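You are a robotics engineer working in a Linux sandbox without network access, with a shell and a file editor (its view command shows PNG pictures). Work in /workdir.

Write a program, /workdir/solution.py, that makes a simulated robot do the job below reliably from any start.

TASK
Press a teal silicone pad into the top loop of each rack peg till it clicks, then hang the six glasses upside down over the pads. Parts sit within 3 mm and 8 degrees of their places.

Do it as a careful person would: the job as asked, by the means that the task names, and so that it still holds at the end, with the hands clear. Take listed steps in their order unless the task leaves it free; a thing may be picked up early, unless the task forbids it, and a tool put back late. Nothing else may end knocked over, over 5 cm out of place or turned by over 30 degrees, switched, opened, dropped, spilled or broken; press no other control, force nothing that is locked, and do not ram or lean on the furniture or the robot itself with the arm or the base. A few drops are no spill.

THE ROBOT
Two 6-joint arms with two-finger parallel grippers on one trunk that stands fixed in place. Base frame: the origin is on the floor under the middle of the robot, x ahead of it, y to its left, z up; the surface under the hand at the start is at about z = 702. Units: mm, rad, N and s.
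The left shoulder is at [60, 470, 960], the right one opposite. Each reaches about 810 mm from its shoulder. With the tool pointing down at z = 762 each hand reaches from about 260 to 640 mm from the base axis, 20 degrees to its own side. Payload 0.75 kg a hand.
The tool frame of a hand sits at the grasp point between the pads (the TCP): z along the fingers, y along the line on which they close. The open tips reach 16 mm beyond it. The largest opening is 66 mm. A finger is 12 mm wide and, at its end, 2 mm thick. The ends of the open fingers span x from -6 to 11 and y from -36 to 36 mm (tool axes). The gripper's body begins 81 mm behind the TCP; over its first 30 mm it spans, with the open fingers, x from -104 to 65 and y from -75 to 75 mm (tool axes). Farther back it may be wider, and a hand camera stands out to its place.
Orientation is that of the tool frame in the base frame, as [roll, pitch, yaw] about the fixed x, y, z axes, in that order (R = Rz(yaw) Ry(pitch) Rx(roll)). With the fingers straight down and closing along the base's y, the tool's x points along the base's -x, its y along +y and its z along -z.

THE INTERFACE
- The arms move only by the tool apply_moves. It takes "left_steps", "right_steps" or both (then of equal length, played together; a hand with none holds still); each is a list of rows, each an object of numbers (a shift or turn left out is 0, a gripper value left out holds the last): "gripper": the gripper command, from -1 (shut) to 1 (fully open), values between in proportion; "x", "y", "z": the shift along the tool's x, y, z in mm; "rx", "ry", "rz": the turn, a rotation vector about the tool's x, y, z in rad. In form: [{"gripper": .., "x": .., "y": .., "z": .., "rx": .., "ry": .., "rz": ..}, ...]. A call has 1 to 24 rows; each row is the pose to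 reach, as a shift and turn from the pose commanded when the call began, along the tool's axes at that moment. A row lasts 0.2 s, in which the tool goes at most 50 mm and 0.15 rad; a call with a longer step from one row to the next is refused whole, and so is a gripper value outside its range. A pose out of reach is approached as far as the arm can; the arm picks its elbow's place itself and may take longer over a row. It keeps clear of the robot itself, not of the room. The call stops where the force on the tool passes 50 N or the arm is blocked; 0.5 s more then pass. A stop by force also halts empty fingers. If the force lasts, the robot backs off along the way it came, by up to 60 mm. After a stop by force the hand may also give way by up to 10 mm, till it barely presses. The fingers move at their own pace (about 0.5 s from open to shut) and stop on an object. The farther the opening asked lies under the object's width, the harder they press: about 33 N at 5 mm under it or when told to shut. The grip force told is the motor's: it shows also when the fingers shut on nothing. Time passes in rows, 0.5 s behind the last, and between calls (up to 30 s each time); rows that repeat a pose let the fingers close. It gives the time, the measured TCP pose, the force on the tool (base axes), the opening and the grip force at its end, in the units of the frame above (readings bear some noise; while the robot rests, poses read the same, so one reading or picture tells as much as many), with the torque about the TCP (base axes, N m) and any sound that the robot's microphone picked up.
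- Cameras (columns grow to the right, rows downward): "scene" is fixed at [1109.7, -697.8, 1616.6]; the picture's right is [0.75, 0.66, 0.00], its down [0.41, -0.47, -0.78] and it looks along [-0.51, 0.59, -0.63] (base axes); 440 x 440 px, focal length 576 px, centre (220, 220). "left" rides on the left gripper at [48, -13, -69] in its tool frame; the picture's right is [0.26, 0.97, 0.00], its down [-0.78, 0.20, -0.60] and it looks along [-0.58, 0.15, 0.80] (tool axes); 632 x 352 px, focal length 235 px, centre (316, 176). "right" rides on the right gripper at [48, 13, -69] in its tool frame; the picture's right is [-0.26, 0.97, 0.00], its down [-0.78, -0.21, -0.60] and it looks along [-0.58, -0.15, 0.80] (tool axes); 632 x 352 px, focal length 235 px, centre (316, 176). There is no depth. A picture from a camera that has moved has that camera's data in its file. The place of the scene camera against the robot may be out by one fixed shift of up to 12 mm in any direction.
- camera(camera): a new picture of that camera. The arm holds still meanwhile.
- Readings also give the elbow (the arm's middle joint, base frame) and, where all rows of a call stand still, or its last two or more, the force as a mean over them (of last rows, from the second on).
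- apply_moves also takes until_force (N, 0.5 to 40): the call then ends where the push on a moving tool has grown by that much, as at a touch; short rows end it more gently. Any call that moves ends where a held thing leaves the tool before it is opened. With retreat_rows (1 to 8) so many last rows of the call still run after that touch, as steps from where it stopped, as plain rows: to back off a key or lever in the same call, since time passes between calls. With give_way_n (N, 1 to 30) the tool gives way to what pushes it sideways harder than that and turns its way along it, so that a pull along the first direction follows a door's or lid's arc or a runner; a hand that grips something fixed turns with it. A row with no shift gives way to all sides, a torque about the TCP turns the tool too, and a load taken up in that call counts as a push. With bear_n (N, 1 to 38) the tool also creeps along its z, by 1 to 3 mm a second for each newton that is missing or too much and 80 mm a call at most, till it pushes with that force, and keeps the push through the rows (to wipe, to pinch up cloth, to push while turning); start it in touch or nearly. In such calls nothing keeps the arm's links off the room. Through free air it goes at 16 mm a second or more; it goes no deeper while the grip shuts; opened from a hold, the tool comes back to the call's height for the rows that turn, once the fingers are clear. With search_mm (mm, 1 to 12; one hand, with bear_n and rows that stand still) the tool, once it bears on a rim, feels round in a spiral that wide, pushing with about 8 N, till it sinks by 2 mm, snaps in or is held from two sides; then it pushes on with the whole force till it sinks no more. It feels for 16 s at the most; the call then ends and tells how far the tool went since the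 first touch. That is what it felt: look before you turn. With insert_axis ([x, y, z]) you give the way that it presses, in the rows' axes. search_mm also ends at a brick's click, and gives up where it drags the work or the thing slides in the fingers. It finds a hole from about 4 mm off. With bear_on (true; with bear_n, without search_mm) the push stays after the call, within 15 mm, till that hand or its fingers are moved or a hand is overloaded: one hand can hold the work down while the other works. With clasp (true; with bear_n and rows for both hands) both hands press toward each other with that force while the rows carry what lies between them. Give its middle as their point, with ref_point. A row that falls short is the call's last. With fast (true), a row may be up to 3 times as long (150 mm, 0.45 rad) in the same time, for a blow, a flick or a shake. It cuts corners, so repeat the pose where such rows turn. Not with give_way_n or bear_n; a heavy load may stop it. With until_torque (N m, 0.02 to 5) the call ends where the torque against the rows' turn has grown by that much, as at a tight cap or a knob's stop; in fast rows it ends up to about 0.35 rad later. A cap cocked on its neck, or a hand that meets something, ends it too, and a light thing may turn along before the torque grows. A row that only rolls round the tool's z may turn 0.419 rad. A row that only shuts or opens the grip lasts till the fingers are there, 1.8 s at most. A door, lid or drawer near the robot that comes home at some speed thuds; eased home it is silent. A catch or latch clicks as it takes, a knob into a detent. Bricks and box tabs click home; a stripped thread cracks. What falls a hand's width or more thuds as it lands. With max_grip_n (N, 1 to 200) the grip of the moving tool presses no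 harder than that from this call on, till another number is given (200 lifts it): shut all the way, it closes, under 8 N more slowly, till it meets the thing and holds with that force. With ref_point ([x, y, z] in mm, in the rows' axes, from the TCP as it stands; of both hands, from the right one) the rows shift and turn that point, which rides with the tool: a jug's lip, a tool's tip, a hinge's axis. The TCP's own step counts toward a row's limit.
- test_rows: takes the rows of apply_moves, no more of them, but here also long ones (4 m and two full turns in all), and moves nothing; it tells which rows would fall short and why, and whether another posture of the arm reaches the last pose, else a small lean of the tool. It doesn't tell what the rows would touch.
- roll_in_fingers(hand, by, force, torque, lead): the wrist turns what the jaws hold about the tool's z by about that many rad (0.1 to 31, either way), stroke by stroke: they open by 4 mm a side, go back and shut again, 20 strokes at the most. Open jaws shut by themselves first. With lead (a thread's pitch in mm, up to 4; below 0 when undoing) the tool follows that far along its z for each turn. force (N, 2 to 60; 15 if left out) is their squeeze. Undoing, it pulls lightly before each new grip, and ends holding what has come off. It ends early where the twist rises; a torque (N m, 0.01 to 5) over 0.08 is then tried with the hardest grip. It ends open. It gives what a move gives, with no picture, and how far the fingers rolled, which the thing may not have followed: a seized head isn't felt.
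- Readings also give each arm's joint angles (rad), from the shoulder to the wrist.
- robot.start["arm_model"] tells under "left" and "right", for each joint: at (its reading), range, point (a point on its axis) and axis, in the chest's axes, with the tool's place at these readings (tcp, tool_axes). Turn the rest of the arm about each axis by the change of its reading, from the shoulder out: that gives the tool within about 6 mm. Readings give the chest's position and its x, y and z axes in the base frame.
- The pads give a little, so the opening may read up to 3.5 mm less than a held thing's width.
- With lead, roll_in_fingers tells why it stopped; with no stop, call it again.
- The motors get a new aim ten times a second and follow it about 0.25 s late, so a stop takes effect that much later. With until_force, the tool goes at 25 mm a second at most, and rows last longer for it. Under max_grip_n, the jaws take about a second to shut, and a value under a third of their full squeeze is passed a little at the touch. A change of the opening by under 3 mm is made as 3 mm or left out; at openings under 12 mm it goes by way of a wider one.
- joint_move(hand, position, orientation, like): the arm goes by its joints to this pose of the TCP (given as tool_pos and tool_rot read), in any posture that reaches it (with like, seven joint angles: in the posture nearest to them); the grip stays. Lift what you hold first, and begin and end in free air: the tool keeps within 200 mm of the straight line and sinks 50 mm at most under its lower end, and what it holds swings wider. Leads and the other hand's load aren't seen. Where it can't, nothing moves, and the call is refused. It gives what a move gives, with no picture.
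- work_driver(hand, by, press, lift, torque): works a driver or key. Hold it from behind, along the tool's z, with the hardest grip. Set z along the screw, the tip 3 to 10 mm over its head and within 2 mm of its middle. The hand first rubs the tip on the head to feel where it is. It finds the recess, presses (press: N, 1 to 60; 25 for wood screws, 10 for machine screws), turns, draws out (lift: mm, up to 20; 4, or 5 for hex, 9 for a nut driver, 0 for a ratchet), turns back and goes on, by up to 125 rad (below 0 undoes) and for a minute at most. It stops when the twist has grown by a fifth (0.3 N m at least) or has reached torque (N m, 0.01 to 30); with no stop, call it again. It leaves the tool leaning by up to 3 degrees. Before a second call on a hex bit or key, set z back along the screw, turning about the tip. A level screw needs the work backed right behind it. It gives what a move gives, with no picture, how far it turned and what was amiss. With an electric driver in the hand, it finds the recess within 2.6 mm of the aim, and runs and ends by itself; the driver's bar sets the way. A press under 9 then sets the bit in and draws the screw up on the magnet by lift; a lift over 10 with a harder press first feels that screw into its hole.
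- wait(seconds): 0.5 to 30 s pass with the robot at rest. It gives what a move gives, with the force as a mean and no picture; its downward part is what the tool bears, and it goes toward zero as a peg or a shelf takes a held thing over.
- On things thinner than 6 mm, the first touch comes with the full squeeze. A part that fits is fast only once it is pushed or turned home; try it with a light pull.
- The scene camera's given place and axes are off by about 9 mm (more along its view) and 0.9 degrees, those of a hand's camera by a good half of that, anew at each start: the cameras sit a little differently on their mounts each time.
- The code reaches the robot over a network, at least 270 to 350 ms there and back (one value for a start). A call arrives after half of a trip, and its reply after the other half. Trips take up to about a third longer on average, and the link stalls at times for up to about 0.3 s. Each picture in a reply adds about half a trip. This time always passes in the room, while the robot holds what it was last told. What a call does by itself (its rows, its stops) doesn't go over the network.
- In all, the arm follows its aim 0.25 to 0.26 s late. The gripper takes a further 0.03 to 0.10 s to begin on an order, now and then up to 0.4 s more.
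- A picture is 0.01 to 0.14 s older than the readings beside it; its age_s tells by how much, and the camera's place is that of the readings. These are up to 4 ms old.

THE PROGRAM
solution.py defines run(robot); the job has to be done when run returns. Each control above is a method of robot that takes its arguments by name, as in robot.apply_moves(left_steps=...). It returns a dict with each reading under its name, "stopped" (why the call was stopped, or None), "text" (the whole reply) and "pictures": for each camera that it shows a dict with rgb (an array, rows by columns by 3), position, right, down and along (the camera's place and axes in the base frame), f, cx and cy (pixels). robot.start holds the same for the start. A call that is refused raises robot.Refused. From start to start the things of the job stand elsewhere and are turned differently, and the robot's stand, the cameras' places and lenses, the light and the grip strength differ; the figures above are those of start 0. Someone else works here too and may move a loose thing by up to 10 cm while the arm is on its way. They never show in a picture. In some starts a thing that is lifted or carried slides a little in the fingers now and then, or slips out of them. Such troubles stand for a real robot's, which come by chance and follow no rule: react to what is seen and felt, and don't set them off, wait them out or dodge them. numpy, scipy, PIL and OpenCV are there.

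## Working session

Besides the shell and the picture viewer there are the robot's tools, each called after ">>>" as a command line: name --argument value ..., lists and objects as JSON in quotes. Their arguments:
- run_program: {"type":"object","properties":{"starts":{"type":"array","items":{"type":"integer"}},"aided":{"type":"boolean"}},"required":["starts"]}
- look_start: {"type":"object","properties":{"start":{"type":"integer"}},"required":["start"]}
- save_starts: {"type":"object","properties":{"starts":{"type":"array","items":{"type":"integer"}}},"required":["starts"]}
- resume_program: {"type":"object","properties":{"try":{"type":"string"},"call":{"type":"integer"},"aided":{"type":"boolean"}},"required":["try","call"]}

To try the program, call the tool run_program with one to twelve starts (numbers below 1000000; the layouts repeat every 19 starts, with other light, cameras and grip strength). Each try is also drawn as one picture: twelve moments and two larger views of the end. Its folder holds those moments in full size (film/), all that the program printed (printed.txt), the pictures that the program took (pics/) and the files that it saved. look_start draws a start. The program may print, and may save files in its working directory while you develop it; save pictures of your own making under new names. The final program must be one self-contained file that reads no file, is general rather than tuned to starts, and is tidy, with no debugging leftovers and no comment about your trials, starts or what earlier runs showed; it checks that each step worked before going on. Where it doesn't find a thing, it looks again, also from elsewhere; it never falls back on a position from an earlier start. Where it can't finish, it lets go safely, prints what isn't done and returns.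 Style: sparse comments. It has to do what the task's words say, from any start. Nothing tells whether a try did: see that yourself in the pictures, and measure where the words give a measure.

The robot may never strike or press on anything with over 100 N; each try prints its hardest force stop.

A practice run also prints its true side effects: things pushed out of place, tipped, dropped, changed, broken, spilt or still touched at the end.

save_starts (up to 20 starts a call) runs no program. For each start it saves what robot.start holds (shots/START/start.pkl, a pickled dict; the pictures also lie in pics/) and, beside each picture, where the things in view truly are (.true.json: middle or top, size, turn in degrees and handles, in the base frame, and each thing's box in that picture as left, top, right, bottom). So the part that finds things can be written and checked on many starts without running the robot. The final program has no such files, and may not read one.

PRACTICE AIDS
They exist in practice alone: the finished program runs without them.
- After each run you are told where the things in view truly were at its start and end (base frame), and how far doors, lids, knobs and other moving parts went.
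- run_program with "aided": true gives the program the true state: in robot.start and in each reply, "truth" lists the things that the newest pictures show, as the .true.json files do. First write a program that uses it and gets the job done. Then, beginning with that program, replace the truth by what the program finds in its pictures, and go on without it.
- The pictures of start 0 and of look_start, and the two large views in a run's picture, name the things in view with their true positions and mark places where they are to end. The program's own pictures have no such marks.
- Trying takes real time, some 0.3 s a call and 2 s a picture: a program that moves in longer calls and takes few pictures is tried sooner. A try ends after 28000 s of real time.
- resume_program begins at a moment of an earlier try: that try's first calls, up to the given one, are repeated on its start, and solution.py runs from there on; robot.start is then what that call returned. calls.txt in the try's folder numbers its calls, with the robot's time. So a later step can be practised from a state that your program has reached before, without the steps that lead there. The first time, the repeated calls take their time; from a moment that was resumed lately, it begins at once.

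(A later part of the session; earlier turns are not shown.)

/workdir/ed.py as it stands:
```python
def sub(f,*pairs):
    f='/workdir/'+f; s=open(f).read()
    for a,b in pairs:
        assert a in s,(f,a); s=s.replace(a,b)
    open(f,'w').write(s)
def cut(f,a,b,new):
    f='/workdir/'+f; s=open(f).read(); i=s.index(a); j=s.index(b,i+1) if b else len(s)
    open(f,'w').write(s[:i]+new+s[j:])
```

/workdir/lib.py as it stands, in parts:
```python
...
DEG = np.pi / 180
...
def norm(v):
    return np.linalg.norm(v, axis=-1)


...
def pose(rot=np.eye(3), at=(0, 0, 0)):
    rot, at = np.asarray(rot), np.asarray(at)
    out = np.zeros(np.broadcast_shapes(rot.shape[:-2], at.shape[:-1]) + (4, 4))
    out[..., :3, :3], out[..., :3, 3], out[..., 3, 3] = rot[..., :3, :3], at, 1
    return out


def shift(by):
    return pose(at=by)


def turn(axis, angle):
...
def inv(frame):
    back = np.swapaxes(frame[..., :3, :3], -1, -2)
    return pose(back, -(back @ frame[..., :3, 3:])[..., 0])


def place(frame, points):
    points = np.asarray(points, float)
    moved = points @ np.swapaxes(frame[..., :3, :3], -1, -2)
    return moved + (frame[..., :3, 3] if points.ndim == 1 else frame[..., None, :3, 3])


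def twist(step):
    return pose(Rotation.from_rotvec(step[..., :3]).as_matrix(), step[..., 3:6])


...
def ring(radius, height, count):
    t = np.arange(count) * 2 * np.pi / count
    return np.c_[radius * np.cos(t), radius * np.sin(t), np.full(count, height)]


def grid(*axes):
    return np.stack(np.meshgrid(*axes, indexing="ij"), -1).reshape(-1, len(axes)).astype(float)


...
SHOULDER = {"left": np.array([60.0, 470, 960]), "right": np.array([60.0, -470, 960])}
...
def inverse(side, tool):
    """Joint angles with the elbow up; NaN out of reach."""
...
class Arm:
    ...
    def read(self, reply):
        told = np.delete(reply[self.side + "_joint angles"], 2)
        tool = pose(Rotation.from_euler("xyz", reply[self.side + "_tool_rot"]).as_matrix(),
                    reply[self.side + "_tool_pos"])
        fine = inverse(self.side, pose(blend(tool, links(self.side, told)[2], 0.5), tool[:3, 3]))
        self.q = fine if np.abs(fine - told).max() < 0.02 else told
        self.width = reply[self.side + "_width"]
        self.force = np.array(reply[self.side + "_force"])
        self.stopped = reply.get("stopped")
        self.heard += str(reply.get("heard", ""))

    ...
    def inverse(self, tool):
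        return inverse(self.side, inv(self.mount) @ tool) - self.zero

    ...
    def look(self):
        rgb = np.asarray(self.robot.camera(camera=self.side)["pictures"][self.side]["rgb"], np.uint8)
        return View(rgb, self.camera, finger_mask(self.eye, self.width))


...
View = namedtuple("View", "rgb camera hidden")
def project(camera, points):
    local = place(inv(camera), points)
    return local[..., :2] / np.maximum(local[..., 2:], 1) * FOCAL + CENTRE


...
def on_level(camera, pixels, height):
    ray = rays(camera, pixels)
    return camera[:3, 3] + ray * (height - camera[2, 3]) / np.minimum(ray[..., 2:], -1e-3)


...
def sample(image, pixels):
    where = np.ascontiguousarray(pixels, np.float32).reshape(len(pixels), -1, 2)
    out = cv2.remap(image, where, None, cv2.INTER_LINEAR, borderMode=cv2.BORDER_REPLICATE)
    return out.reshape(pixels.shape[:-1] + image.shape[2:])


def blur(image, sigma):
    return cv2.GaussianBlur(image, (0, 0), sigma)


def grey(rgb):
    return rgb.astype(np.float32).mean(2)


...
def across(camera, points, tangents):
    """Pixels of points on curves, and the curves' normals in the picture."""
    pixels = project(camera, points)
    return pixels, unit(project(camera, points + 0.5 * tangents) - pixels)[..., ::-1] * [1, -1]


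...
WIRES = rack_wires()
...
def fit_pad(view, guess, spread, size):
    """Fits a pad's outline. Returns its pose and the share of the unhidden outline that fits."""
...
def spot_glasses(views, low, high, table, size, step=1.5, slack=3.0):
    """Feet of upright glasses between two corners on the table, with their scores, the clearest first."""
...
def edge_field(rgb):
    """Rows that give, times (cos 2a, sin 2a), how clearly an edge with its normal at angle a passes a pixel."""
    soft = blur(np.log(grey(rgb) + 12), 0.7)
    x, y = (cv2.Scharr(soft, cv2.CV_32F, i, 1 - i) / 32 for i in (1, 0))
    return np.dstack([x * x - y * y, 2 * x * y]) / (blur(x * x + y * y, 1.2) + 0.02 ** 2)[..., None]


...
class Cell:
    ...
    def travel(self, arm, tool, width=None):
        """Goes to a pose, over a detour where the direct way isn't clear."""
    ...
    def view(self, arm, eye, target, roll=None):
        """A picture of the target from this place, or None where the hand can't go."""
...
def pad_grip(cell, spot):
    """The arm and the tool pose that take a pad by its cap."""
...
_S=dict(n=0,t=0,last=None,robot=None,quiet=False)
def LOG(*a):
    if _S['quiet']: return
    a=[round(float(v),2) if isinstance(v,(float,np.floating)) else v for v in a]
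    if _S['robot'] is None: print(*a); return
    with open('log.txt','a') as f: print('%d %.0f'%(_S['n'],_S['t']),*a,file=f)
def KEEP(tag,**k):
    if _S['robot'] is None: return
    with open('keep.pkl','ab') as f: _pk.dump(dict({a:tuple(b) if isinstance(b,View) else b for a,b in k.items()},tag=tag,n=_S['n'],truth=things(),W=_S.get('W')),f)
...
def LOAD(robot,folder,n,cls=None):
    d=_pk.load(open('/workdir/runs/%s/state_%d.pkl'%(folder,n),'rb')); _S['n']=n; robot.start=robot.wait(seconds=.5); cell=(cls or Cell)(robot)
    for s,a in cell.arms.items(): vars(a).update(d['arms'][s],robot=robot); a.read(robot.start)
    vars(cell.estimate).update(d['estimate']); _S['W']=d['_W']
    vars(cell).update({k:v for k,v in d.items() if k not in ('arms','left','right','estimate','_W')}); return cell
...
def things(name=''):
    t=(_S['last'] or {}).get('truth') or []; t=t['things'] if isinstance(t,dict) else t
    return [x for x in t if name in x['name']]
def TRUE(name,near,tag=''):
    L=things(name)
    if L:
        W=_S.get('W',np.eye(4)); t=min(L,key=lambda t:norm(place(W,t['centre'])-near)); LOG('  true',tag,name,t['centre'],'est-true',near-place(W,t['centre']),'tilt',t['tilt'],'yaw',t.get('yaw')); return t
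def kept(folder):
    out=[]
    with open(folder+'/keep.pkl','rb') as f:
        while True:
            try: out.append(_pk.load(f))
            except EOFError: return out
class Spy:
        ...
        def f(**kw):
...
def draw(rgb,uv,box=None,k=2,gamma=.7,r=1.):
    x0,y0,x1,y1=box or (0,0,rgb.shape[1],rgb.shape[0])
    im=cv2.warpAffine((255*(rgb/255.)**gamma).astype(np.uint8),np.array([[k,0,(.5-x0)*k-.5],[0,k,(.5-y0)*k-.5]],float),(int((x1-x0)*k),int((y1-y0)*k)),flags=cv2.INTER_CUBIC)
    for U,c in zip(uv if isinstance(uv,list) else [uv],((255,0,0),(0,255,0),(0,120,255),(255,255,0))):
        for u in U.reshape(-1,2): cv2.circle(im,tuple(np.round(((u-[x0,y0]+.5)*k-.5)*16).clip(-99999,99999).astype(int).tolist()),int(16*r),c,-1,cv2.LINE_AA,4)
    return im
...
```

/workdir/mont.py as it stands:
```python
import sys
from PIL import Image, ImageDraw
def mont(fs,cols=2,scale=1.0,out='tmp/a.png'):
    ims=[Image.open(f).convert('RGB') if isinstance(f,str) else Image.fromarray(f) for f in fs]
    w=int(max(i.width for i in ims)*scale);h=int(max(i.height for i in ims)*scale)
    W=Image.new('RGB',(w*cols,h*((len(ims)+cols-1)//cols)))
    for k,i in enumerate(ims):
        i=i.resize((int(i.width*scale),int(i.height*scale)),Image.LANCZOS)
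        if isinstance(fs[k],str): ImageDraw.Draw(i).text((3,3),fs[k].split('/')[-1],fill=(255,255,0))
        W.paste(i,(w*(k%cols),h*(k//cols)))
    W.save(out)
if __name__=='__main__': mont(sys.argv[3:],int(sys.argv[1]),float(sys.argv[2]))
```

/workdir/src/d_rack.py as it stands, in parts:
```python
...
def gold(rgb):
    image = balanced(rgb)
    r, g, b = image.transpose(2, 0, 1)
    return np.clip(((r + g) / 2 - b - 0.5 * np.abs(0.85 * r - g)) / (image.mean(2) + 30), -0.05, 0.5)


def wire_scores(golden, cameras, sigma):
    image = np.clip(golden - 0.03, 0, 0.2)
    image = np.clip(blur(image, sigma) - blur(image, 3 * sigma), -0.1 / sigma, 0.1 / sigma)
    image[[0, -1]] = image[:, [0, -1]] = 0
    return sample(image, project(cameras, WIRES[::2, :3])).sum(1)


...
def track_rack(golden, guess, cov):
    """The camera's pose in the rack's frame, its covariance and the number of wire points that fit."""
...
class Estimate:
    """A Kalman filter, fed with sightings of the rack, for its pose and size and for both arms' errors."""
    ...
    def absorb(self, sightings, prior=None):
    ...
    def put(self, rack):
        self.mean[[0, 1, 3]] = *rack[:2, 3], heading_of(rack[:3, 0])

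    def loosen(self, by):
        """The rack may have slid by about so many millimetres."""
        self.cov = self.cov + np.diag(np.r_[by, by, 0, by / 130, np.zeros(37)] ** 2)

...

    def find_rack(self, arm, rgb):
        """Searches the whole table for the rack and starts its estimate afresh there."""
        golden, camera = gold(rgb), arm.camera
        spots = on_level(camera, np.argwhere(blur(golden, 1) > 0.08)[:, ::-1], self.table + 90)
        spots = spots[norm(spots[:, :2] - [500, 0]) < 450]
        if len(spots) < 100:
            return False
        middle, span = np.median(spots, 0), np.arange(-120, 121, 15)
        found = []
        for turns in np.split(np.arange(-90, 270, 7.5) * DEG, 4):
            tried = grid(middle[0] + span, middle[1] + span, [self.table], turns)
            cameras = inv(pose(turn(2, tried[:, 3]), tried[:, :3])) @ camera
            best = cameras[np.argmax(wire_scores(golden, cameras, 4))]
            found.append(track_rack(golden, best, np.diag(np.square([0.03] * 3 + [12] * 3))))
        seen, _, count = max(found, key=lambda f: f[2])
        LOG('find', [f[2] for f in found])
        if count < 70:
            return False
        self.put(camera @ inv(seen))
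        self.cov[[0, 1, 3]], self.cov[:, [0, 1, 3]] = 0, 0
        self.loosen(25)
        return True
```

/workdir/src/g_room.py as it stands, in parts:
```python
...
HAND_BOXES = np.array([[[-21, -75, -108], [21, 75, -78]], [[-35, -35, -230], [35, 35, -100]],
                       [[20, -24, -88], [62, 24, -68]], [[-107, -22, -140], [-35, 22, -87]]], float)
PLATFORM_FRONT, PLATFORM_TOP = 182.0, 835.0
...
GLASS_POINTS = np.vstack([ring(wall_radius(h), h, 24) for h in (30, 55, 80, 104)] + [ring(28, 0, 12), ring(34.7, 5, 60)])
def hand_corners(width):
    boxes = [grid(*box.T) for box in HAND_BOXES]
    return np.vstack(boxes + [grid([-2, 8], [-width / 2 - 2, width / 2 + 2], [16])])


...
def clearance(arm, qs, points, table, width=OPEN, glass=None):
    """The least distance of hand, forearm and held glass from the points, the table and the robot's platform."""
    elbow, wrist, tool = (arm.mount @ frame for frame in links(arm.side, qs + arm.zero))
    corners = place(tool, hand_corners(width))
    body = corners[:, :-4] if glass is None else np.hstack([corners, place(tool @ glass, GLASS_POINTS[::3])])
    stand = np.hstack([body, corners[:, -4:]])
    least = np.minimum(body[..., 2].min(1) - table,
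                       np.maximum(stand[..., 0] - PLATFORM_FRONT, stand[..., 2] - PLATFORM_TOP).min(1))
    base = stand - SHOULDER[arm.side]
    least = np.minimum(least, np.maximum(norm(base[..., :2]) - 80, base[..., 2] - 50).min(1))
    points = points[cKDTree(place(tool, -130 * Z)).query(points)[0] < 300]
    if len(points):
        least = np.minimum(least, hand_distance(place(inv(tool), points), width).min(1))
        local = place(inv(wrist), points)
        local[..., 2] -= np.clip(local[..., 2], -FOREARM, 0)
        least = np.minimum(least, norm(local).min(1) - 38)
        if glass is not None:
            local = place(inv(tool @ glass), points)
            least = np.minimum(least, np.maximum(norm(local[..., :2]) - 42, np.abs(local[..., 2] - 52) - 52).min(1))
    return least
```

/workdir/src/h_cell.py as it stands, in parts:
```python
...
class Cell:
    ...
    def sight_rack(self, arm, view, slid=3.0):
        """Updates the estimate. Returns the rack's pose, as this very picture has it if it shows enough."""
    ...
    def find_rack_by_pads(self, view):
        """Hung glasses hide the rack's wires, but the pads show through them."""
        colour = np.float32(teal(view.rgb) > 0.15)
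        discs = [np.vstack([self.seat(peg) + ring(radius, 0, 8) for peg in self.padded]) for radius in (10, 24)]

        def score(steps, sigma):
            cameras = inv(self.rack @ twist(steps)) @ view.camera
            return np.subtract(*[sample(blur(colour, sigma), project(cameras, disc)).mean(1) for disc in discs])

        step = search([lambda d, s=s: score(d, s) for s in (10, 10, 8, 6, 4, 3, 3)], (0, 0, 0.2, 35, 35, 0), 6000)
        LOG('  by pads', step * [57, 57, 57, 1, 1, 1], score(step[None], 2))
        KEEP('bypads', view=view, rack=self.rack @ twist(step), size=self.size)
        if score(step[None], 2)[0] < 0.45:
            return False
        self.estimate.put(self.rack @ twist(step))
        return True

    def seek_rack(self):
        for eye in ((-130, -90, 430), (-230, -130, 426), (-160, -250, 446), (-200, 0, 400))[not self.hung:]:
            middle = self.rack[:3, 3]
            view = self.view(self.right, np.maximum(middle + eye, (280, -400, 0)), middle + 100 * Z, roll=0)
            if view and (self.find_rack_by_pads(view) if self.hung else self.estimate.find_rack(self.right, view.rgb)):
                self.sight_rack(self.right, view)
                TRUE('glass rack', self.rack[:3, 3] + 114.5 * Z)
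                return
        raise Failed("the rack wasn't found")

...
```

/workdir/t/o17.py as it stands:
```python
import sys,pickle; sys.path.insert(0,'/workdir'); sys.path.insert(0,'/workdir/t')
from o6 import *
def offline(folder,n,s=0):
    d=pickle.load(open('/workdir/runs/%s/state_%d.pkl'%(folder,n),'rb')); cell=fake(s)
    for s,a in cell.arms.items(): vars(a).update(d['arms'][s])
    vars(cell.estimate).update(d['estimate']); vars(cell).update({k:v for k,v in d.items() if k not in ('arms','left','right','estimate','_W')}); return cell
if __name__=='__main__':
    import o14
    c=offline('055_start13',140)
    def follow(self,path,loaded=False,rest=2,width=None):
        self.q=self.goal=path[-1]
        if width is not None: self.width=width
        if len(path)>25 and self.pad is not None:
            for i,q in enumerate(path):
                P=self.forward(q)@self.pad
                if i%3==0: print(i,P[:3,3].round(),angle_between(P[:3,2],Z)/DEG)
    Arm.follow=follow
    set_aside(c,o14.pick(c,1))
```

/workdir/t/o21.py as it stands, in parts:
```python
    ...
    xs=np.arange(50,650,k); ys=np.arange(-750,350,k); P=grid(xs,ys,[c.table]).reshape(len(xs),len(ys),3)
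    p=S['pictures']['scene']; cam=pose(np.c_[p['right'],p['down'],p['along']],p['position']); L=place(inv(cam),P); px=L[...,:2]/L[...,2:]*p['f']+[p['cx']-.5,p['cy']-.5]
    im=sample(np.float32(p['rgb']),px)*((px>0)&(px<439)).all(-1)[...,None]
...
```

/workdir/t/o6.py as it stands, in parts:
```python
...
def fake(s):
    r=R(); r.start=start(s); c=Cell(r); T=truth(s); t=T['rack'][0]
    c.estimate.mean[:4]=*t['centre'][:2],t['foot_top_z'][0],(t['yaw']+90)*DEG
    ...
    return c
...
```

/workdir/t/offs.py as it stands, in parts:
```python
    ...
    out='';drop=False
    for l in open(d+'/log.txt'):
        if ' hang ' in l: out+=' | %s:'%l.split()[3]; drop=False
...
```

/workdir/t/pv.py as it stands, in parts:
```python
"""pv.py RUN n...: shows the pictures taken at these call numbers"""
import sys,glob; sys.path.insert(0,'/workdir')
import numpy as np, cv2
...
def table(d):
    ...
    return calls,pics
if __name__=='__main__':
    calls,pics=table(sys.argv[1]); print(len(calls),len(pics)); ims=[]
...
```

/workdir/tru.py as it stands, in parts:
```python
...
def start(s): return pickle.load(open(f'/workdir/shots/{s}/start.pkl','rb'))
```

View /workdir/tmp/a.png

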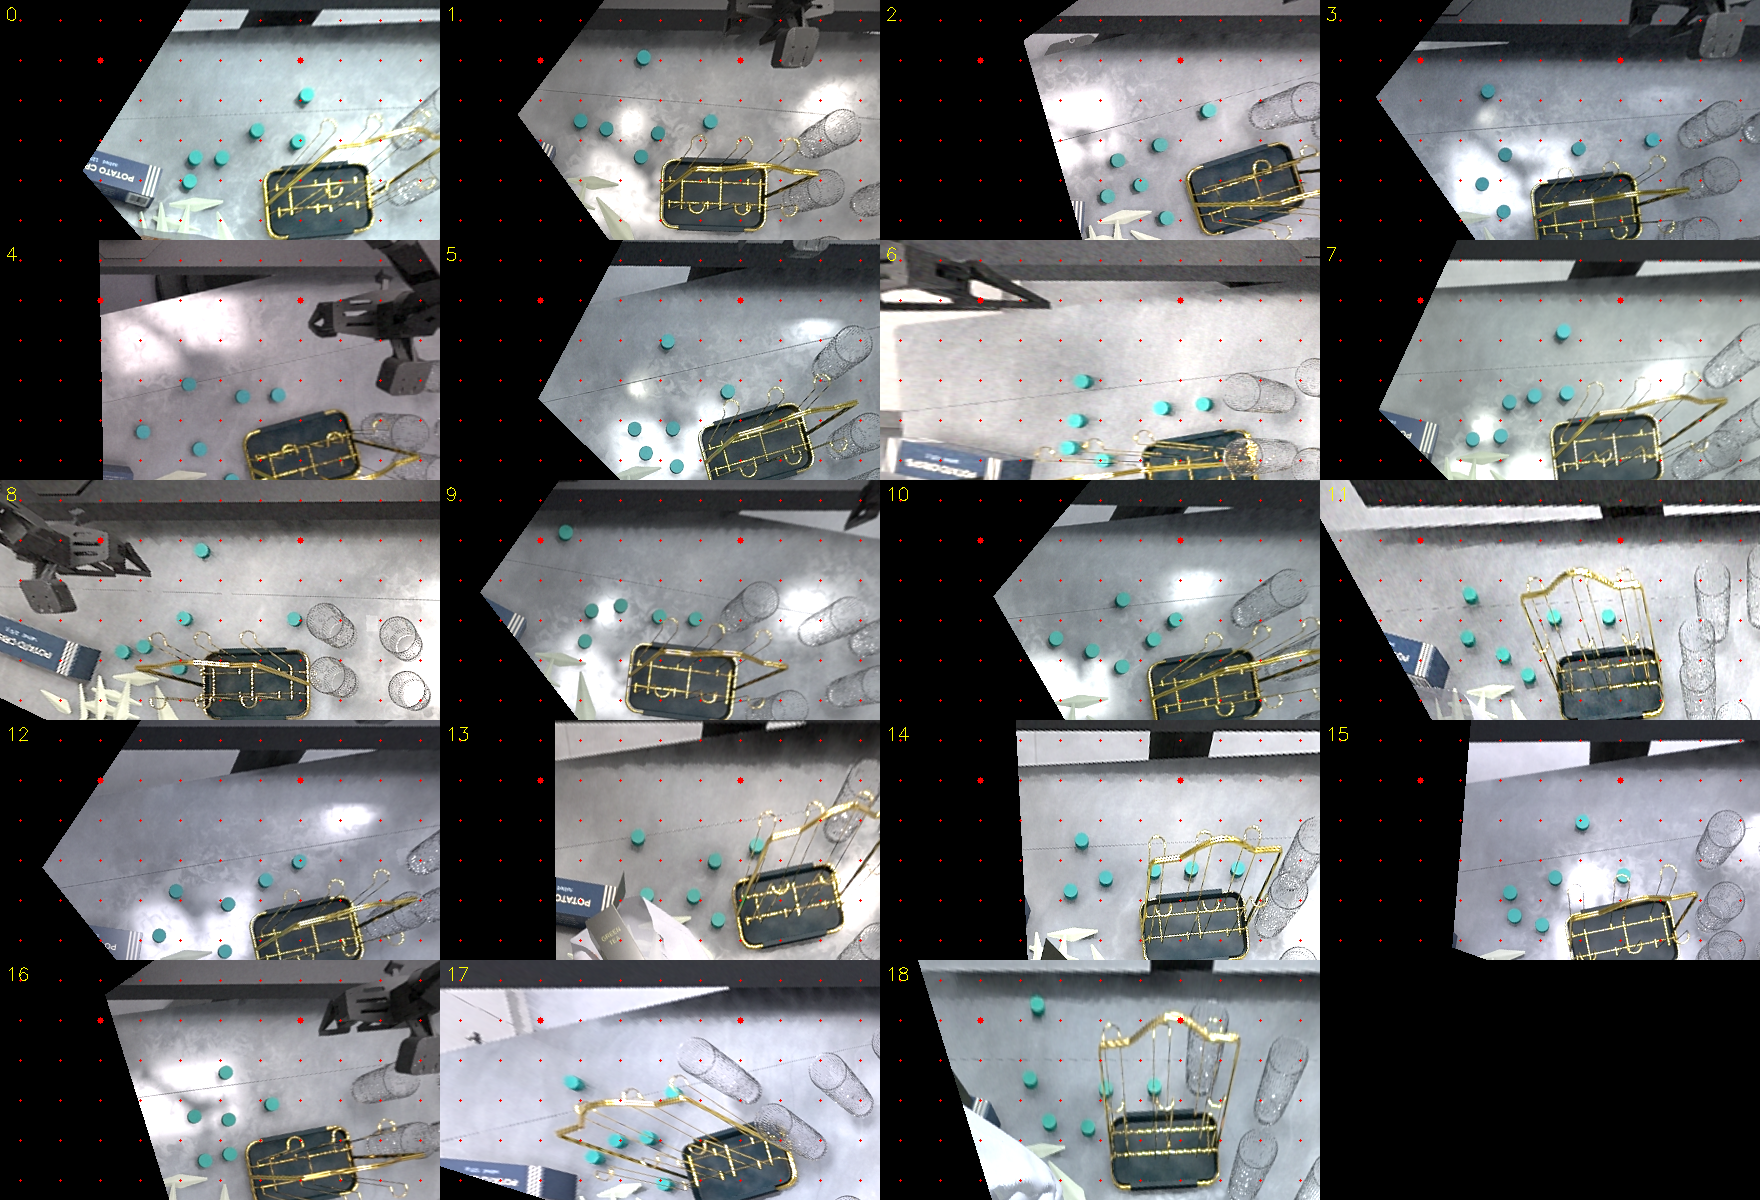

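```bash
cd /workdir && rm -rf src_058 && cp -r src src_058 && cat > /tmp/e1.py <<'EOF'
import sys; sys.path.insert(0,'/workdir')
from ed import *
cut('src/d_rack.py','    def find_rack(self',None,'''    def find_rack(self, arm, rgb):
        """Searches for the rack near its last place, or at first wherever gold shows, and starts its estimate afresh."""
        golden, camera = gold(rgb), arm.camera
        middle, span, turns = self.mean, np.arange(-120, 121, 10), self.mean[3] + np.arange(-40, 40, 5) * DEG
        if self.cov[3, 3] > 0.5:
            spots = on_level(camera, np.argwhere(blur(golden, 1) > 0.08)[:, ::-1], self.table + 90)
            spots = spots[norm(spots[:, :2] - [500, 0]) < 450]
            middle, turns = np.median(spots, 0) if len(spots) else middle, np.arange(-90, 270, 6) * DEG
        found = []
        for some in np.split(turns, 4):
            tried = grid(middle[0] + span, middle[1] + span, [self.table], some)
            cameras = inv(pose(turn(2, tried[:, 3]), tried[:, :3])) @ camera
            best = cameras[np.argmax(wire_scores(golden, cameras, 4))]
            found.append(track_rack(golden, best, np.diag(np.square([0.03] * 3 + [12] * 3))))
        seen, noise, count = max(found, key=lambda f: f[2])
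        LOG('find', [f[2] for f in found])
        if count < 85:
            return False
        self.put(camera @ inv(seen))
        self.cov[[0, 1, 3]], self.cov[:, [0, 1, 3]] = 0, 0
        self.loosen(25)
        self.absorb([(arm.side, arm.q, seen, noise)])
        return True
''')
sub('src/h_cell.py',('''        self.estimate.put(self.rack @ twist(step))
        return True
''','''        self.estimate.put(self.rack @ twist(step))
        self.sight_rack(self.right, view)
        return True
'''),('''                self.sight_rack(self.right, view)
                TRUE(''','''                TRUE('''))
sub('src/g_room.py',('''    boxes = [grid(*box.T) for box in HAND_BOXES]
    return np.vstack(boxes + [grid([-2, 8], [-width / 2 - 2, width / 2 + 2], [16])])
''','''    """The last four are the fingertips."""
    fingers = [grid([-2 - 0.362 * t, 7.8 + 0.203 * t], np.multiply([-1, 1], width / 2 + 2 + 0.437 * t), [16 - t])
               for t in (55, 0)]
    return np.vstack([grid(*box.T) for box in HAND_BOXES] + fingers)
'''),('''    corners = place(tool, hand_corners(width))
    body = corners[:, :-4] if glass is None else np.hstack([corners, place(tool @ glass, GLASS_POINTS[::3])])
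    stand = np.hstack([body, corners[:, -4:]])
    least = np.minimum(body[..., 2].min(1) - table,
                       np.maximum(stand[..., 0] - PLATFORM_FRONT, stand[..., 2] - PLATFORM_TOP).min(1))
    base = stand - SHOULDER[arm.side]
''','''    body = place(tool, hand_corners(width)[:-4])
    if glass is not None:
        body = np.hstack([body, place(tool @ glass, GLASS_POINTS[::3])])
    least = np.minimum(body[..., 2].min(1) - table,
                       np.maximum(body[..., 0] - PLATFORM_FRONT, body[..., 2] - PLATFORM_TOP).min(1))
    base = body - SHOULDER[arm.side]
'''))
EOF
python /tmp/e1.py && python build.py && cat > t/o22.py <<'EOF'
import sys,json; sys.path.insert(0,'/workdir'); sys.path.insert(0,'/workdir/t')
from o17 import *
from pv import table
from PIL import Image
def shot(folder,n,cell,s):
    calls,pics=table(folder); f=pics[calls.index(n)]; j=json.load(open(f[:-3]+'json')); side=f.split('_')[-1][:-4]; S=start(s); p=S['pictures'][side]
    cam=lambda p: pose(np.c_[p['right'],p['down'],p['along']],p['position'])
    tool=pose(Rotation.from_euler("xyz", S[side + "_tool_rot"]).as_matrix(),S[side+'_tool_pos'])
    arm=cell.arms[side]; arm.q=inverse(side,cam(j)@inv(cam(p))@tool)
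    return arm,np.array(Image.open(f).convert('RGB'))
if __name__=='__main__':
  for n in (275,277,279,289,291,293,343,345):
    c=offline('055_start13',279); c.estimate.mean[[0,1,3]]+=np.random.normal(0,[20,20,.1]); arm,rgb=shot('055_start13',n,c,13); t=time.time(); print(c.estimate.find_rack(arm,rgb),c.estimate.mean[:4],time.time()-t)
EOF
python t/o22.py
```

```text
find [59, 42, 33, 28]
False [ 345.48 -195.45  707.81   -0.07] 0.4416637420654297
find [41, 60, 227, 42]
True [ 368.73 -222.58  707.71   -0.33] 0.421372652053833
find [11, 25, 174, 16]
True [ 368.94 -223.25  707.86   -0.33] 0.3724782466888428
find [28, 54, 41, 28]
False [ 363.09 -226.59  707.81   -0.22] 0.38863420486450195
find [42, 53, 238, 39]
True [ 368.51 -223.01  707.7    -0.33] 0.40845251083374023
find [29, 164, 163, 15]
True [ 368.41 -223.17  707.82   -0.32] 0.38898777961730957
find [35, 34, 201, 38]
True [ 368.52 -222.99  707.66   -0.33] 0.4142951965332031
find [39, 49, 247, 50]
True [ 368.77 -222.73  707.7    -0.33] 0.4142303466796875
```

```bash
cd /workdir && cat > /tmp/a.py <<'EOF'
import sys; sys.path.insert(0,'/workdir/t')
from o22 import *
from mont import mont
ims=[]
for n in (275,289):
    c=offline('055_start13',279); arm,rgb=shot('055_start13',n,c,13); g=gold(rgb); cam=arm.camera
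    span=np.arange(-120,121,10); m=c.estimate.mean
    tried=grid(m[0]+span+5,m[1]+span+5,[c.table],m[3]+np.arange(-42.5,40,5)*DEG); cams=inv(pose(turn(2,tried[:,3]),tried[:,:3]))@cam
    for s in (3,4,6,8):
        sc=wire_scores(g,cams,s); b=np.argsort(-sc)[:4]; print(n,s,wire_scores(g,(inv(c.rack)@cam)[None],s),sc[b],((tried[b]-m[:4])[:,[0,1,3]]*[1,1,57]).round().tolist())
    print(track_rack(g,inv(c.rack)@cam,np.diag(np.square([0.03]*3+[12]*3)))[2])
    ims+=[draw(rgb,project(cam,place(c.rack,WIRES[:,:3])),k=1.3),draw(np.uint8(np.dstack([np.clip(g*900,0,255)]*3)),np.zeros((0,2)),k=1.3)]
mont(ims[:2],2)
EOF
python /tmp/a.py
```

```text
275 3 [1.58] [1.19 1.14 1.11 1.09] [[65.0, -15.0, -2.0], [55.0, -35.0, -2.0], [75.0, 15.0, -2.0], [85.0, 45.0, -2.0]]
275 4 [1.22] [0.93 0.84 0.82 0.78] [[65.0, -15.0, -2.0], [55.0, -35.0, -2.0], [55.0, -25.0, -2.0], [75.0, 15.0, -2.0]]
275 6 [0.81] [0.66 0.61 0.61 0.61] [[75.0, -5.0, -2.0], [65.0, -25.0, -2.0], [5.0, 5.0, 2.0], [65.0, -15.0, -2.0]]
275 8 [0.54] [0.51 0.48 0.46 0.46] [[75.0, -5.0, -2.0], [75.0, -15.0, -2.0], [-5.0, 5.0, 2.0], [75.0, 5.0, 2.0]]
199
289 3 [1.52] [1.18 1.16 1.13 1.1 ] [[75.0, 25.0, -2.0], [75.0, 15.0, -2.0], [65.0, -15.0, -2.0], [65.0, -5.0, -2.0]]
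289 4 [1.16] [0.92 0.88 0.86 0.85] [[65.0, -15.0, -2.0], [75.0, 15.0, -2.0], [65.0, -5.0, -2.0], [55.0, -25.0, -2.0]]
289 6 [0.75] [0.66 0.64 0.61 0.6 ] [[75.0, -5.0, -2.0], [65.0, -15.0, -2.0], [65.0, -5.0, -2.0], [65.0, -25.0, -2.0]]
289 8 [0.49] [0.54 0.48 0.47 0.45] [[75.0, -5.0, -2.0], [75.0, 5.0, 2.0], [75.0, -15.0, -2.0], [75.0, 5.0, -2.0]]
191
```

```bash
cd /workdir && cat > /tmp/e1.py <<'EOF'
import sys; sys.path.insert(0,'/workdir')
from ed import *
sub('src/d_rack.py',('''            cameras = inv(pose(turn(2, tried[:, 3]), tried[:, :3])) @ camera
            best = cameras[np.argmax(wire_scores(golden, cameras, 4))]
            found.append(track_rack(golden, best, np.diag(np.square([0.03] * 3 + [12] * 3))))
''','''            for sigma in (6, 4, 3):
                cameras = inv(pose(turn(2, tried[:, 3]), tried[:, :3])) @ camera
                best = np.argsort(-wire_scores(golden, cameras, sigma))[:150]
                tried = np.vstack(tried[best, None] + sigma * nudges)
            found.append(track_rack(golden, cameras[best[0]], np.diag(np.square([0.03] * 3 + [12] * 3))))
'''),('''        found = []
        for some in''','''        found, nudges = [], grid([-0.6, 0, 0.6], [-0.6, 0, 0.6], [0], [-0.005, 0, 0.005])
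        for some in'''))
EOF
python /tmp/e1.py && python build.py && python t/o22.py && cat > /tmp/a.py <<'EOF'
import sys,glob; sys.path.insert(0,'/workdir/t')
from o22 import *
for d in sorted(glob.glob('/workdir/runs/0[45]*')):
    f=d.split('/')[-1]; s=int(f.split('start')[1])
    try: L=open(d+'/log.txt').read().splitlines()
    except: continue
    ns=[int(l.split()[0]) for l in L if l.split()[2:3]==['find']]
    st=sorted(int(x.split('_')[-1][:-4]) for x in glob.glob(d+'/state_*'))
    if not ns or not st or ns[0]>30: continue
    try:
        c=offline(f,st[0]); eye=c.right.eye; c=fake(s); c.estimate=Estimate(c.arms); c.right.eye=c.estimate.eyes['right']=eye
        arm,rgb=shot(f,ns[0],c,s); print(f,c.estimate.find_rack(arm,rgb),c.estimate.mean[:5],fake(s).estimate.mean[:4])
    except Exception as e: print(f,repr(e))
EOF
python /tmp/a.py | paste - - | cut -c1-170
```

```text
find [29, 200, 197, 32]
True [ 368.52 -223.02  707.87   -0.33] 0.603987455368042
find [33, 228, 227, 45]
True [ 368.72 -222.6   707.73   -0.33] 0.5937633514404297
find [28, 173, 172, 28]
True [ 368.87 -223.18  707.82   -0.33] 0.5649585723876953
find [35, 48, 193, 40]
True [ 368.32 -223.1   707.71   -0.33] 0.5600898265838623
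find [45, 240, 240, 39]
True [ 368.5  -223.02  707.7    -0.33] 0.5910196304321289
find [27, 28, 164, 31]
True [ 368.37 -223.15  707.8    -0.32] 0.5687255859375
find [36, 48, 201, 53]
True [ 368.51 -222.97  707.66   -0.33] 0.5890755653381348
find [34, 36, 247, 247]
True [ 368.77 -222.76  707.69   -0.33] 0.5910720825195312
find [183, 183, 124, 124]	048_start1 True [542.78 -64.52 706.42  -0.02   1.01] [546.   -65.   712.    -0.02]
find [59, 120, 37, 60]	048_start2 True [518.01 148.87 706.51   0.34   1.01] [521.   138.   709.     0.31]
find [161, 161, 27, 102]	048_start3 True [ 565.89 -101.34  704.44    0.12    1.  ] [560.   -97.   703.     0.14]
find [76, 155, 92, 74]	050_start13 True [552.43 103.42 700.36   0.14   0.99] [536.   110.   706.     0.19]
find [64, 161, 65, 117]	050_start4 True [597.33 -27.54 702.6    0.28   0.99] [594.   -22.   698.     0.28]
find [142, 141, 82, 78]	050_start9 True [ 567.58 -144.84  707.41   -0.09    1.01] [ 560.   -154.    712.     -0.12]
find [73, 162, 90, 116]	055_start13 True [551.39 102.34 699.97   0.14   0.99] [536.   110.   706.     0.19]
find [71, 171, 64, 102]	055_start4 True [598.21 -28.52 702.9    0.29   0.99] [594.   -22.   698.     0.28]
find [197, 201, 68, 132]	055_start6 True [598.78  96.41 705.9    0.22   1.01] [609.    81.   708.     0.17]
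find [48, 160, 52, 84]	058_start10 True [553.76  64.68 702.73   0.22   1.  ] [561.    56.   699.     0.17]
find [51, 140, 40, 102]	058_start5 True [578.03  42.63 707.44   0.3    1.01] [573.    38.   708.     0.28]
find [200, 197, 55, 115]	058_start7 True [572.92 -54.3  700.06   0.13   0.99] [578.   -60.   695.     0.12]
```

```bash
cd /workdir && cat > t/e24.py <<'EOF'
def _run(robot):
    cell=LOAD(robot,'058_start5',181); L,R=cell.left,cell.right; robot.camera(camera='scene'); W=_S['W']
    pads=[place(W,t['centre']) for t in things('silicone')]; G=things('embossed')
    LOG([(t['centre'],t['tilt'],t.get('yaw')) for t in things('silicone')+G]); LOG(G)
    cell.pads=[np.r_[p[:2],cell.table+16] for p in pads]; cell.glasses=[np.r_[place(W,t['centre'])[:2],cell.table] for t in G]
    for i in range(len(pads)):
        spot=cell.pads.pop(0)
        try:
            arm,grip=pad_grip(cell,spot)
            for tool in (grip,shift(spot)@turn(2,1.2*-np.sign(arm.inverse(grip)[5])*-1)@shift(-spot)@grip@turn(1,-.6)):
                cell.travel(arm,shift(60*Z)@tool,width=52); KEEP('pad',view=arm.look(),spot=spot,size=cell.size,table=cell.table)
        except Failed as e: LOG('x',e)
        cell.pads.append(spot)
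    for t in G:
        if t['tilt']>10:
            c=place(W,t['centre'])
            for d in ((0,0,170),(90,0,170),(20,90,170),(20,-90,170)):
                v=cell.view(L,c+d,c)
                if v: KEEP('lying',view=v,spot=c,size=cell.size,table=cell.table)
EOF
python build.py t/e24.py
```

```text
(no output)
```

>>> resume_program --try "058_start5" --call 181 --aided true

```text
start 5: the program ran to its end; ended at 474 s after 41 calls; force stops 0; side effects: glass was dropped, not set down; glass was dropped, not set down; glass was dropped, not set down; picture: runs/059_start5/film.png
truly, at the start (base frame, mm): embossed glass middle [338.0, 382.0, 760.0], turned -51.0 degrees; embossed glass middle [445.0, 406.0, 760.0], turned -40.0 degrees; embossed glass middle [374.0, 209.0, 760.0], turned -25.0 degrees; embossed glass middle [564.0, 245.0, 760.0], turned 26.0 degrees; embossed glass middle [613.0, 392.0, 760.0], turned 177.0 degrees; embossed glass middle [683.0, 274.0, 760.0], turned -176.0 degrees; silicone pad middle [438.0, -33.0, 716.0], turned 43.0 degrees; silicone pad middle [620.0, -156.0, 716.0], turned 8.0 degrees; silicone pad middle [318.0, -181.0, 716.0], turned -61.0 degrees; silicone pad middle [529.0, -166.0, 716.0], turned 99.0 degrees; silicone pad middle [589.0, -231.0, 716.0], turned 113.0 degrees; silicone pad middle [531.0, -259.0, 716.0], turned 123.0 degrees; glass rack middle [573.0, 38.0, 823.0], turned -74.0 degrees; drip tray middle [573.0, 38.0, 716.0], turned -74.0 degrees
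truly, at the end (base frame, mm): embossed glass middle [335.0, 401.0, 760.0], turned -52.0 degrees; embossed glass middle [445.0, 406.0, 760.0], turned -40.0 degrees; embossed glass middle [234.0, 267.0, 746.0], turned -103.0 degrees; embossed glass middle [415.0, 289.0, 747.0], turned 76.0 degrees; embossed glass middle [613.0, 392.0, 760.0], turned 177.0 degrees; embossed glass middle [683.0, 274.0, 760.0], turned -176.0 degrees; silicone pad middle [353.0, -221.0, 716.0], turned 28.0 degrees; silicone pad middle [390.0, -143.0, 716.0], turned 67.0 degrees; silicone pad middle [395.0, -535.0, 716.0], turned -35.0 degrees; silicone pad middle [386.0, -240.0, 725.0], turned 147.0 degrees; silicone pad middle [363.0, -170.0, 716.0], turned 96.0 degrees; silicone pad middle [346.0, -326.0, 716.0], turned 135.0 degrees; glass rack middle [573.0, 38.0, 823.0], turned -74.0 degrees; drip tray middle [573.0, 38.0, 716.0], turned -74.0 degrees
truly, parts that move: bottle flip cap turns from 0 (shut) to 150 (open) degrees: 133.4 at the start, 133.4 to 133.4 on the way, 133.4 at the end
```

```bash
cd /workdir; cut -c1-900 runs/059_start5/log.txt | sed -n 2,8p; cat > /tmp/a.py <<'EOF'
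import sys; sys.path.insert(0,'/workdir')
from lib import *
from mont import mont
ims=[]
for k in kept('/workdir/runs/059_start5'):
    if k['tag']=='pad':
        rgb,cam,_=k['view']; c=project(cam,k['spot']-8*Z).round()
        ims.append(draw(rgb,[project(cam,k['spot']+k['size']*np.vstack([ring(11.5,0,12),ring(16.75,-6,12)]))],box=(c[0]-45,c[1]-45,c[0]+45,c[1]+45),k=3))
mont(ims,6)
EOF
python /tmp/a.py
```

```text
183 380 [{'name': 'embossed glass', 'centre': [335.0, 401.0, 760.0], 'size': [83.0, 83.0, 104.0], 'yaw': -52.0, 'tilt': 0, 'foot_top_z': [708.0, 812.0]}, {'name': 'embossed glass', 'centre': [445.0, 406.0, 760.0], 'size': [83.0, 83.0, 104.0], 'yaw': -40.0, 'tilt': 0, 'foot_top_z': [708.0, 812.0]}, {'name': 'embossed glass', 'centre': [234.0, 269.0, 747.0], 'size': [83.0, 83.0, 104.0], 'yaw': -99.0, 'tilt': 87, 'foot_top_z': [697.0, 796.0]}, {'name': 'embossed glass', 'centre': [415.0, 289.0, 747.0], 'size': [83.0, 83.0, 104.0], 'yaw': 76.0, 'tilt': 87, 'foot_top_z': [687.0, 807.0]}, {'name': 'embossed glass', 'centre': [613.0, 392.0, 760.0], 'size': [83.0, 83.0, 104.0], 'yaw': 177.0, 'tilt': 0, 'foot_top_z': [708.0, 812.0]}, {'name': 'embossed glass', 'centre': [683.0, 274.0, 760.0], 'size': [83.0, 83.0, 104.0], 'yaw': -176.0, 'tilt': 0, 'foot_top_z': [708.0, 812.0]}]
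```

View /workdir/tmp/a.png

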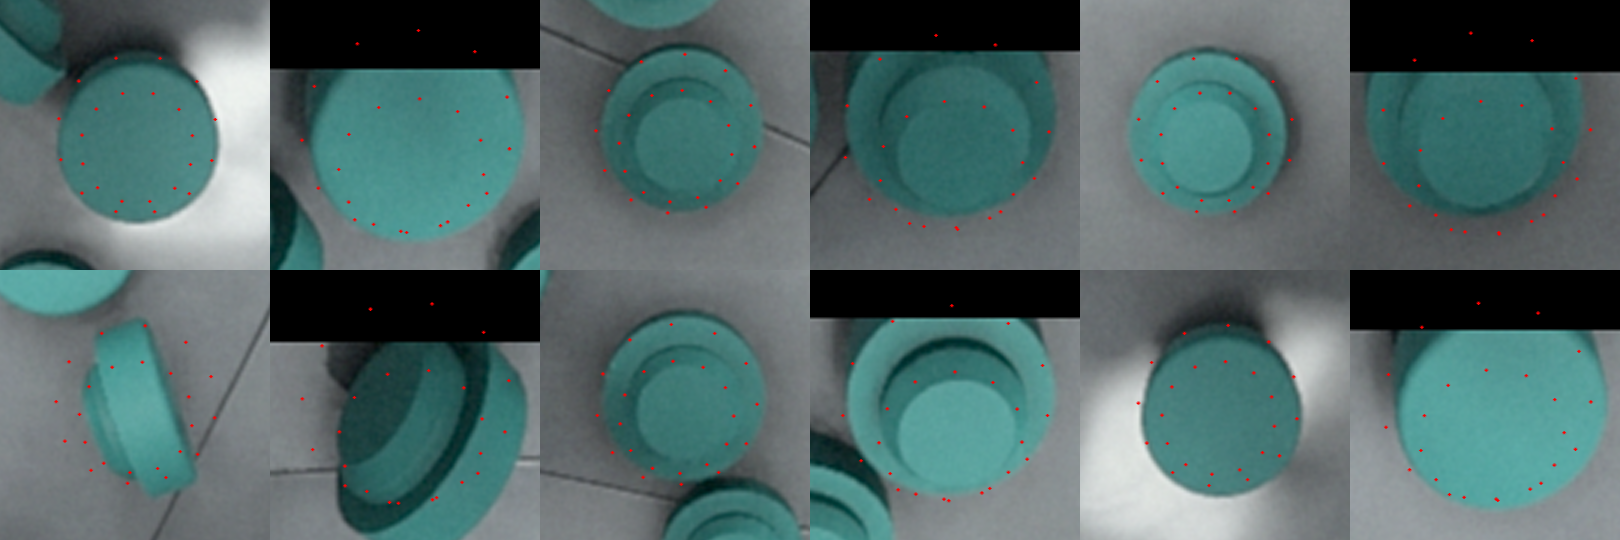

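```bash
cd /workdir && cat > /tmp/a.py <<'EOF'
import sys,glob; sys.path.insert(0,'/workdir')
from lib import *
def m(view,pad,size):
    rings=np.array([ring(r*size,-3,48) for r in np.arange(6,14.1,.5)])
    polar=sample(np.log(grey(view.rgb)+5),project(view.camera,place(pad,rings.reshape(-1,3)).reshape(rings.shape)))
    p=polar.reshape(len(polar),8,-1).mean(2)
    a=np.median(np.abs(p[2:]-p[:-2]).max(0))
    p=ndimage.gaussian_filter(polar,(.7,2),mode=('nearest','wrap'))
    b=np.median(np.ptp(p,axis=0))
    px,n=across(inv(pad)@view.camera,rings.reshape(-1,3),np.cross(Z,rings.reshape(-1,3))/10); f=sample(edge_field(view.rgb),px[None])[0]; x,y=n.T
    c=(f[:,0]*(x*x-y*y)+f[:,1]*2*x*y).mean()
    return a*100,b*100,c*100
for d in sorted(glob.glob('/workdir/runs/0[45]*')):
    try: K=[k for k in kept(d) if k['tag']=='pad']
    except: continue
    R=[]
    for k in K:
        v=View(*k['view'])
        if 'seen' not in k:
            k['seen'],q=fit_pad(v,shift(k['spot']),(0.01, 0.01, 0.01, 4, 4, 1),k['size']); print(np.array(m(v,k['seen'],k['size'])),q)
        R.append(m(v,k['seen'],k['size']))
    if R: print(d[14:],len(R),np.median(R,0),np.max(R,0))
EOF
python /tmp/a.py
```

```text
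048_start1 12 [ 1.61  4.1  -0.69] [2.11 7.53 0.44]
048_start2 12 [1.15 4.42 0.21] [1.98 9.82 3.44]
048_start3 10 [ 1.27  3.68 -0.09] [1.93 7.   0.65]
049_start1 6 [ 1.79  5.68 -1.69] [2.41 8.22 0.78]
050_start13 12 [ 1.32  3.51 -0.29] [2.16 7.   2.41]
050_start4 10 [ 1.92  4.4  -0.15] [2.2  5.66 0.61]
050_start9 12 [ 2.15  4.32 -0.88] [3.34 7.45 2.44]
055_start13 11 [ 1.36  4.67 -0.16] [2.25 8.38 3.61]
055_start4 14 [ 1.64  3.53 -0.39] [2.73 6.02 0.87]
055_start6 12 [ 1.61  6.84 -0.21] [2.84 9.94 6.23]
058_start10 6 [3.38 5.08 0.02] [ 4.33 10.01  3.8 ]
058_start5 6 [ 2.34  5.24 -0.97] [3.07 7.17 3.71]
058_start7 6 [ 1.53  3.4  -0.13] [2.4  5.1  1.34]
[ 2.13  5.   -1.01] 0.86
[ 2.2   4.99 -0.27] 0.9375
[16.3  25.95 28.72] 1.0
[13.7  30.4  22.27] 0.96875
[20.52 32.38 38.25] 1.0
[ 9.92 18.1   9.45] 1.0
[ 6.12 19.77 22.3 ] 0.14
[10.04 33.25 -8.5 ] 0.4318181818181818
[17.8  25.13 28.44] 1.0
[23.4  41.86 26.96] 0.9117647058823529
[ 1.59  3.84 -0.79] 0.9
[ 1.35  2.73 -0.67] 0.9705882352941176
059_start5 12 [ 9.98 22.45 15.86] [23.4  41.86 38.25]
```

```bash
cd /workdir && cat > /tmp/a.py <<'EOF'
import sys; sys.path.insert(0,'/workdir')
from lib import *
from mont import mont
ims=[]
for k in kept('/workdir/runs/059_start5'):
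    if k['tag']=='lying':
        rgb,cam,_=k['view']; c=project(cam,k['spot']).round()
        ims.append(draw(rgb,[project(cam,k['spot'][None])],box=(c[0]-130,c[1]-100,c[0]+130,c[1]+130),k=1.5))
mont(ims,4)
for d in ('058_start5','058_start10'):
    K=[k for k in kept('/workdir/runs/'+d) if k['tag']=='survey']; V=[View(*k['view']) for k in K]
    print([(f[0][:2].round().tolist(),round(float(f[1]),2)) for f in spot_glasses(V,(150,-350),(900,750),K[0]['table'],K[0]['size'])][:8])
    print([(t['centre'],t['tilt'],t['yaw']) for t in K[-1]['truth'] if 'emb' in t['name']])
EOF
python /tmp/a.py
```

```text
[([615.0, 390.0], 0.66), ([338.0, 398.0], 0.66), ([447.0, 403.0], 0.64), ([684.0, 271.0], 0.62), ([150.0, 568.0], 0.27), ([802.0, 718.0], 0.21), ([230.0, 274.0], 0.16), ([168.0, -294.0], 0.15)]
[([335.0, 401.0, 760.0], 0, -52.0), ([445.0, 406.0, 760.0], 0, -40.0), ([234.0, 267.0, 746.0], 87, -103.0), ([415.0, 289.0, 747.0], 87, 76.0), ([613.0, 392.0, 760.0], 0, 177.0), ([683.0, 274.0, 760.0], 0, -176.0)]
[([668.0, 306.0], 0.66), ([488.0, 386.0], 0.64), ([650.0, 445.0], 0.6), ([150.0, 572.0], 0.27), ([860.0, 706.0], 0.26), ([213.0, 558.0], 0.18), ([516.0, 68.0], 0.17), ([531.0, -32.0], 0.15)]
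[([229.0, 477.0, 738.0], 87, 97.0), ([483.0, 389.0, 751.0], 0, -54.0), ([237.0, 217.0, 738.0], 87, -158.0), ([579.0, 278.0, 737.0], 87, 100.0), ([645.0, 448.0, 751.0], 0, 47.0), ([664.0, 307.0, 751.0], 0, 130.0)]
```

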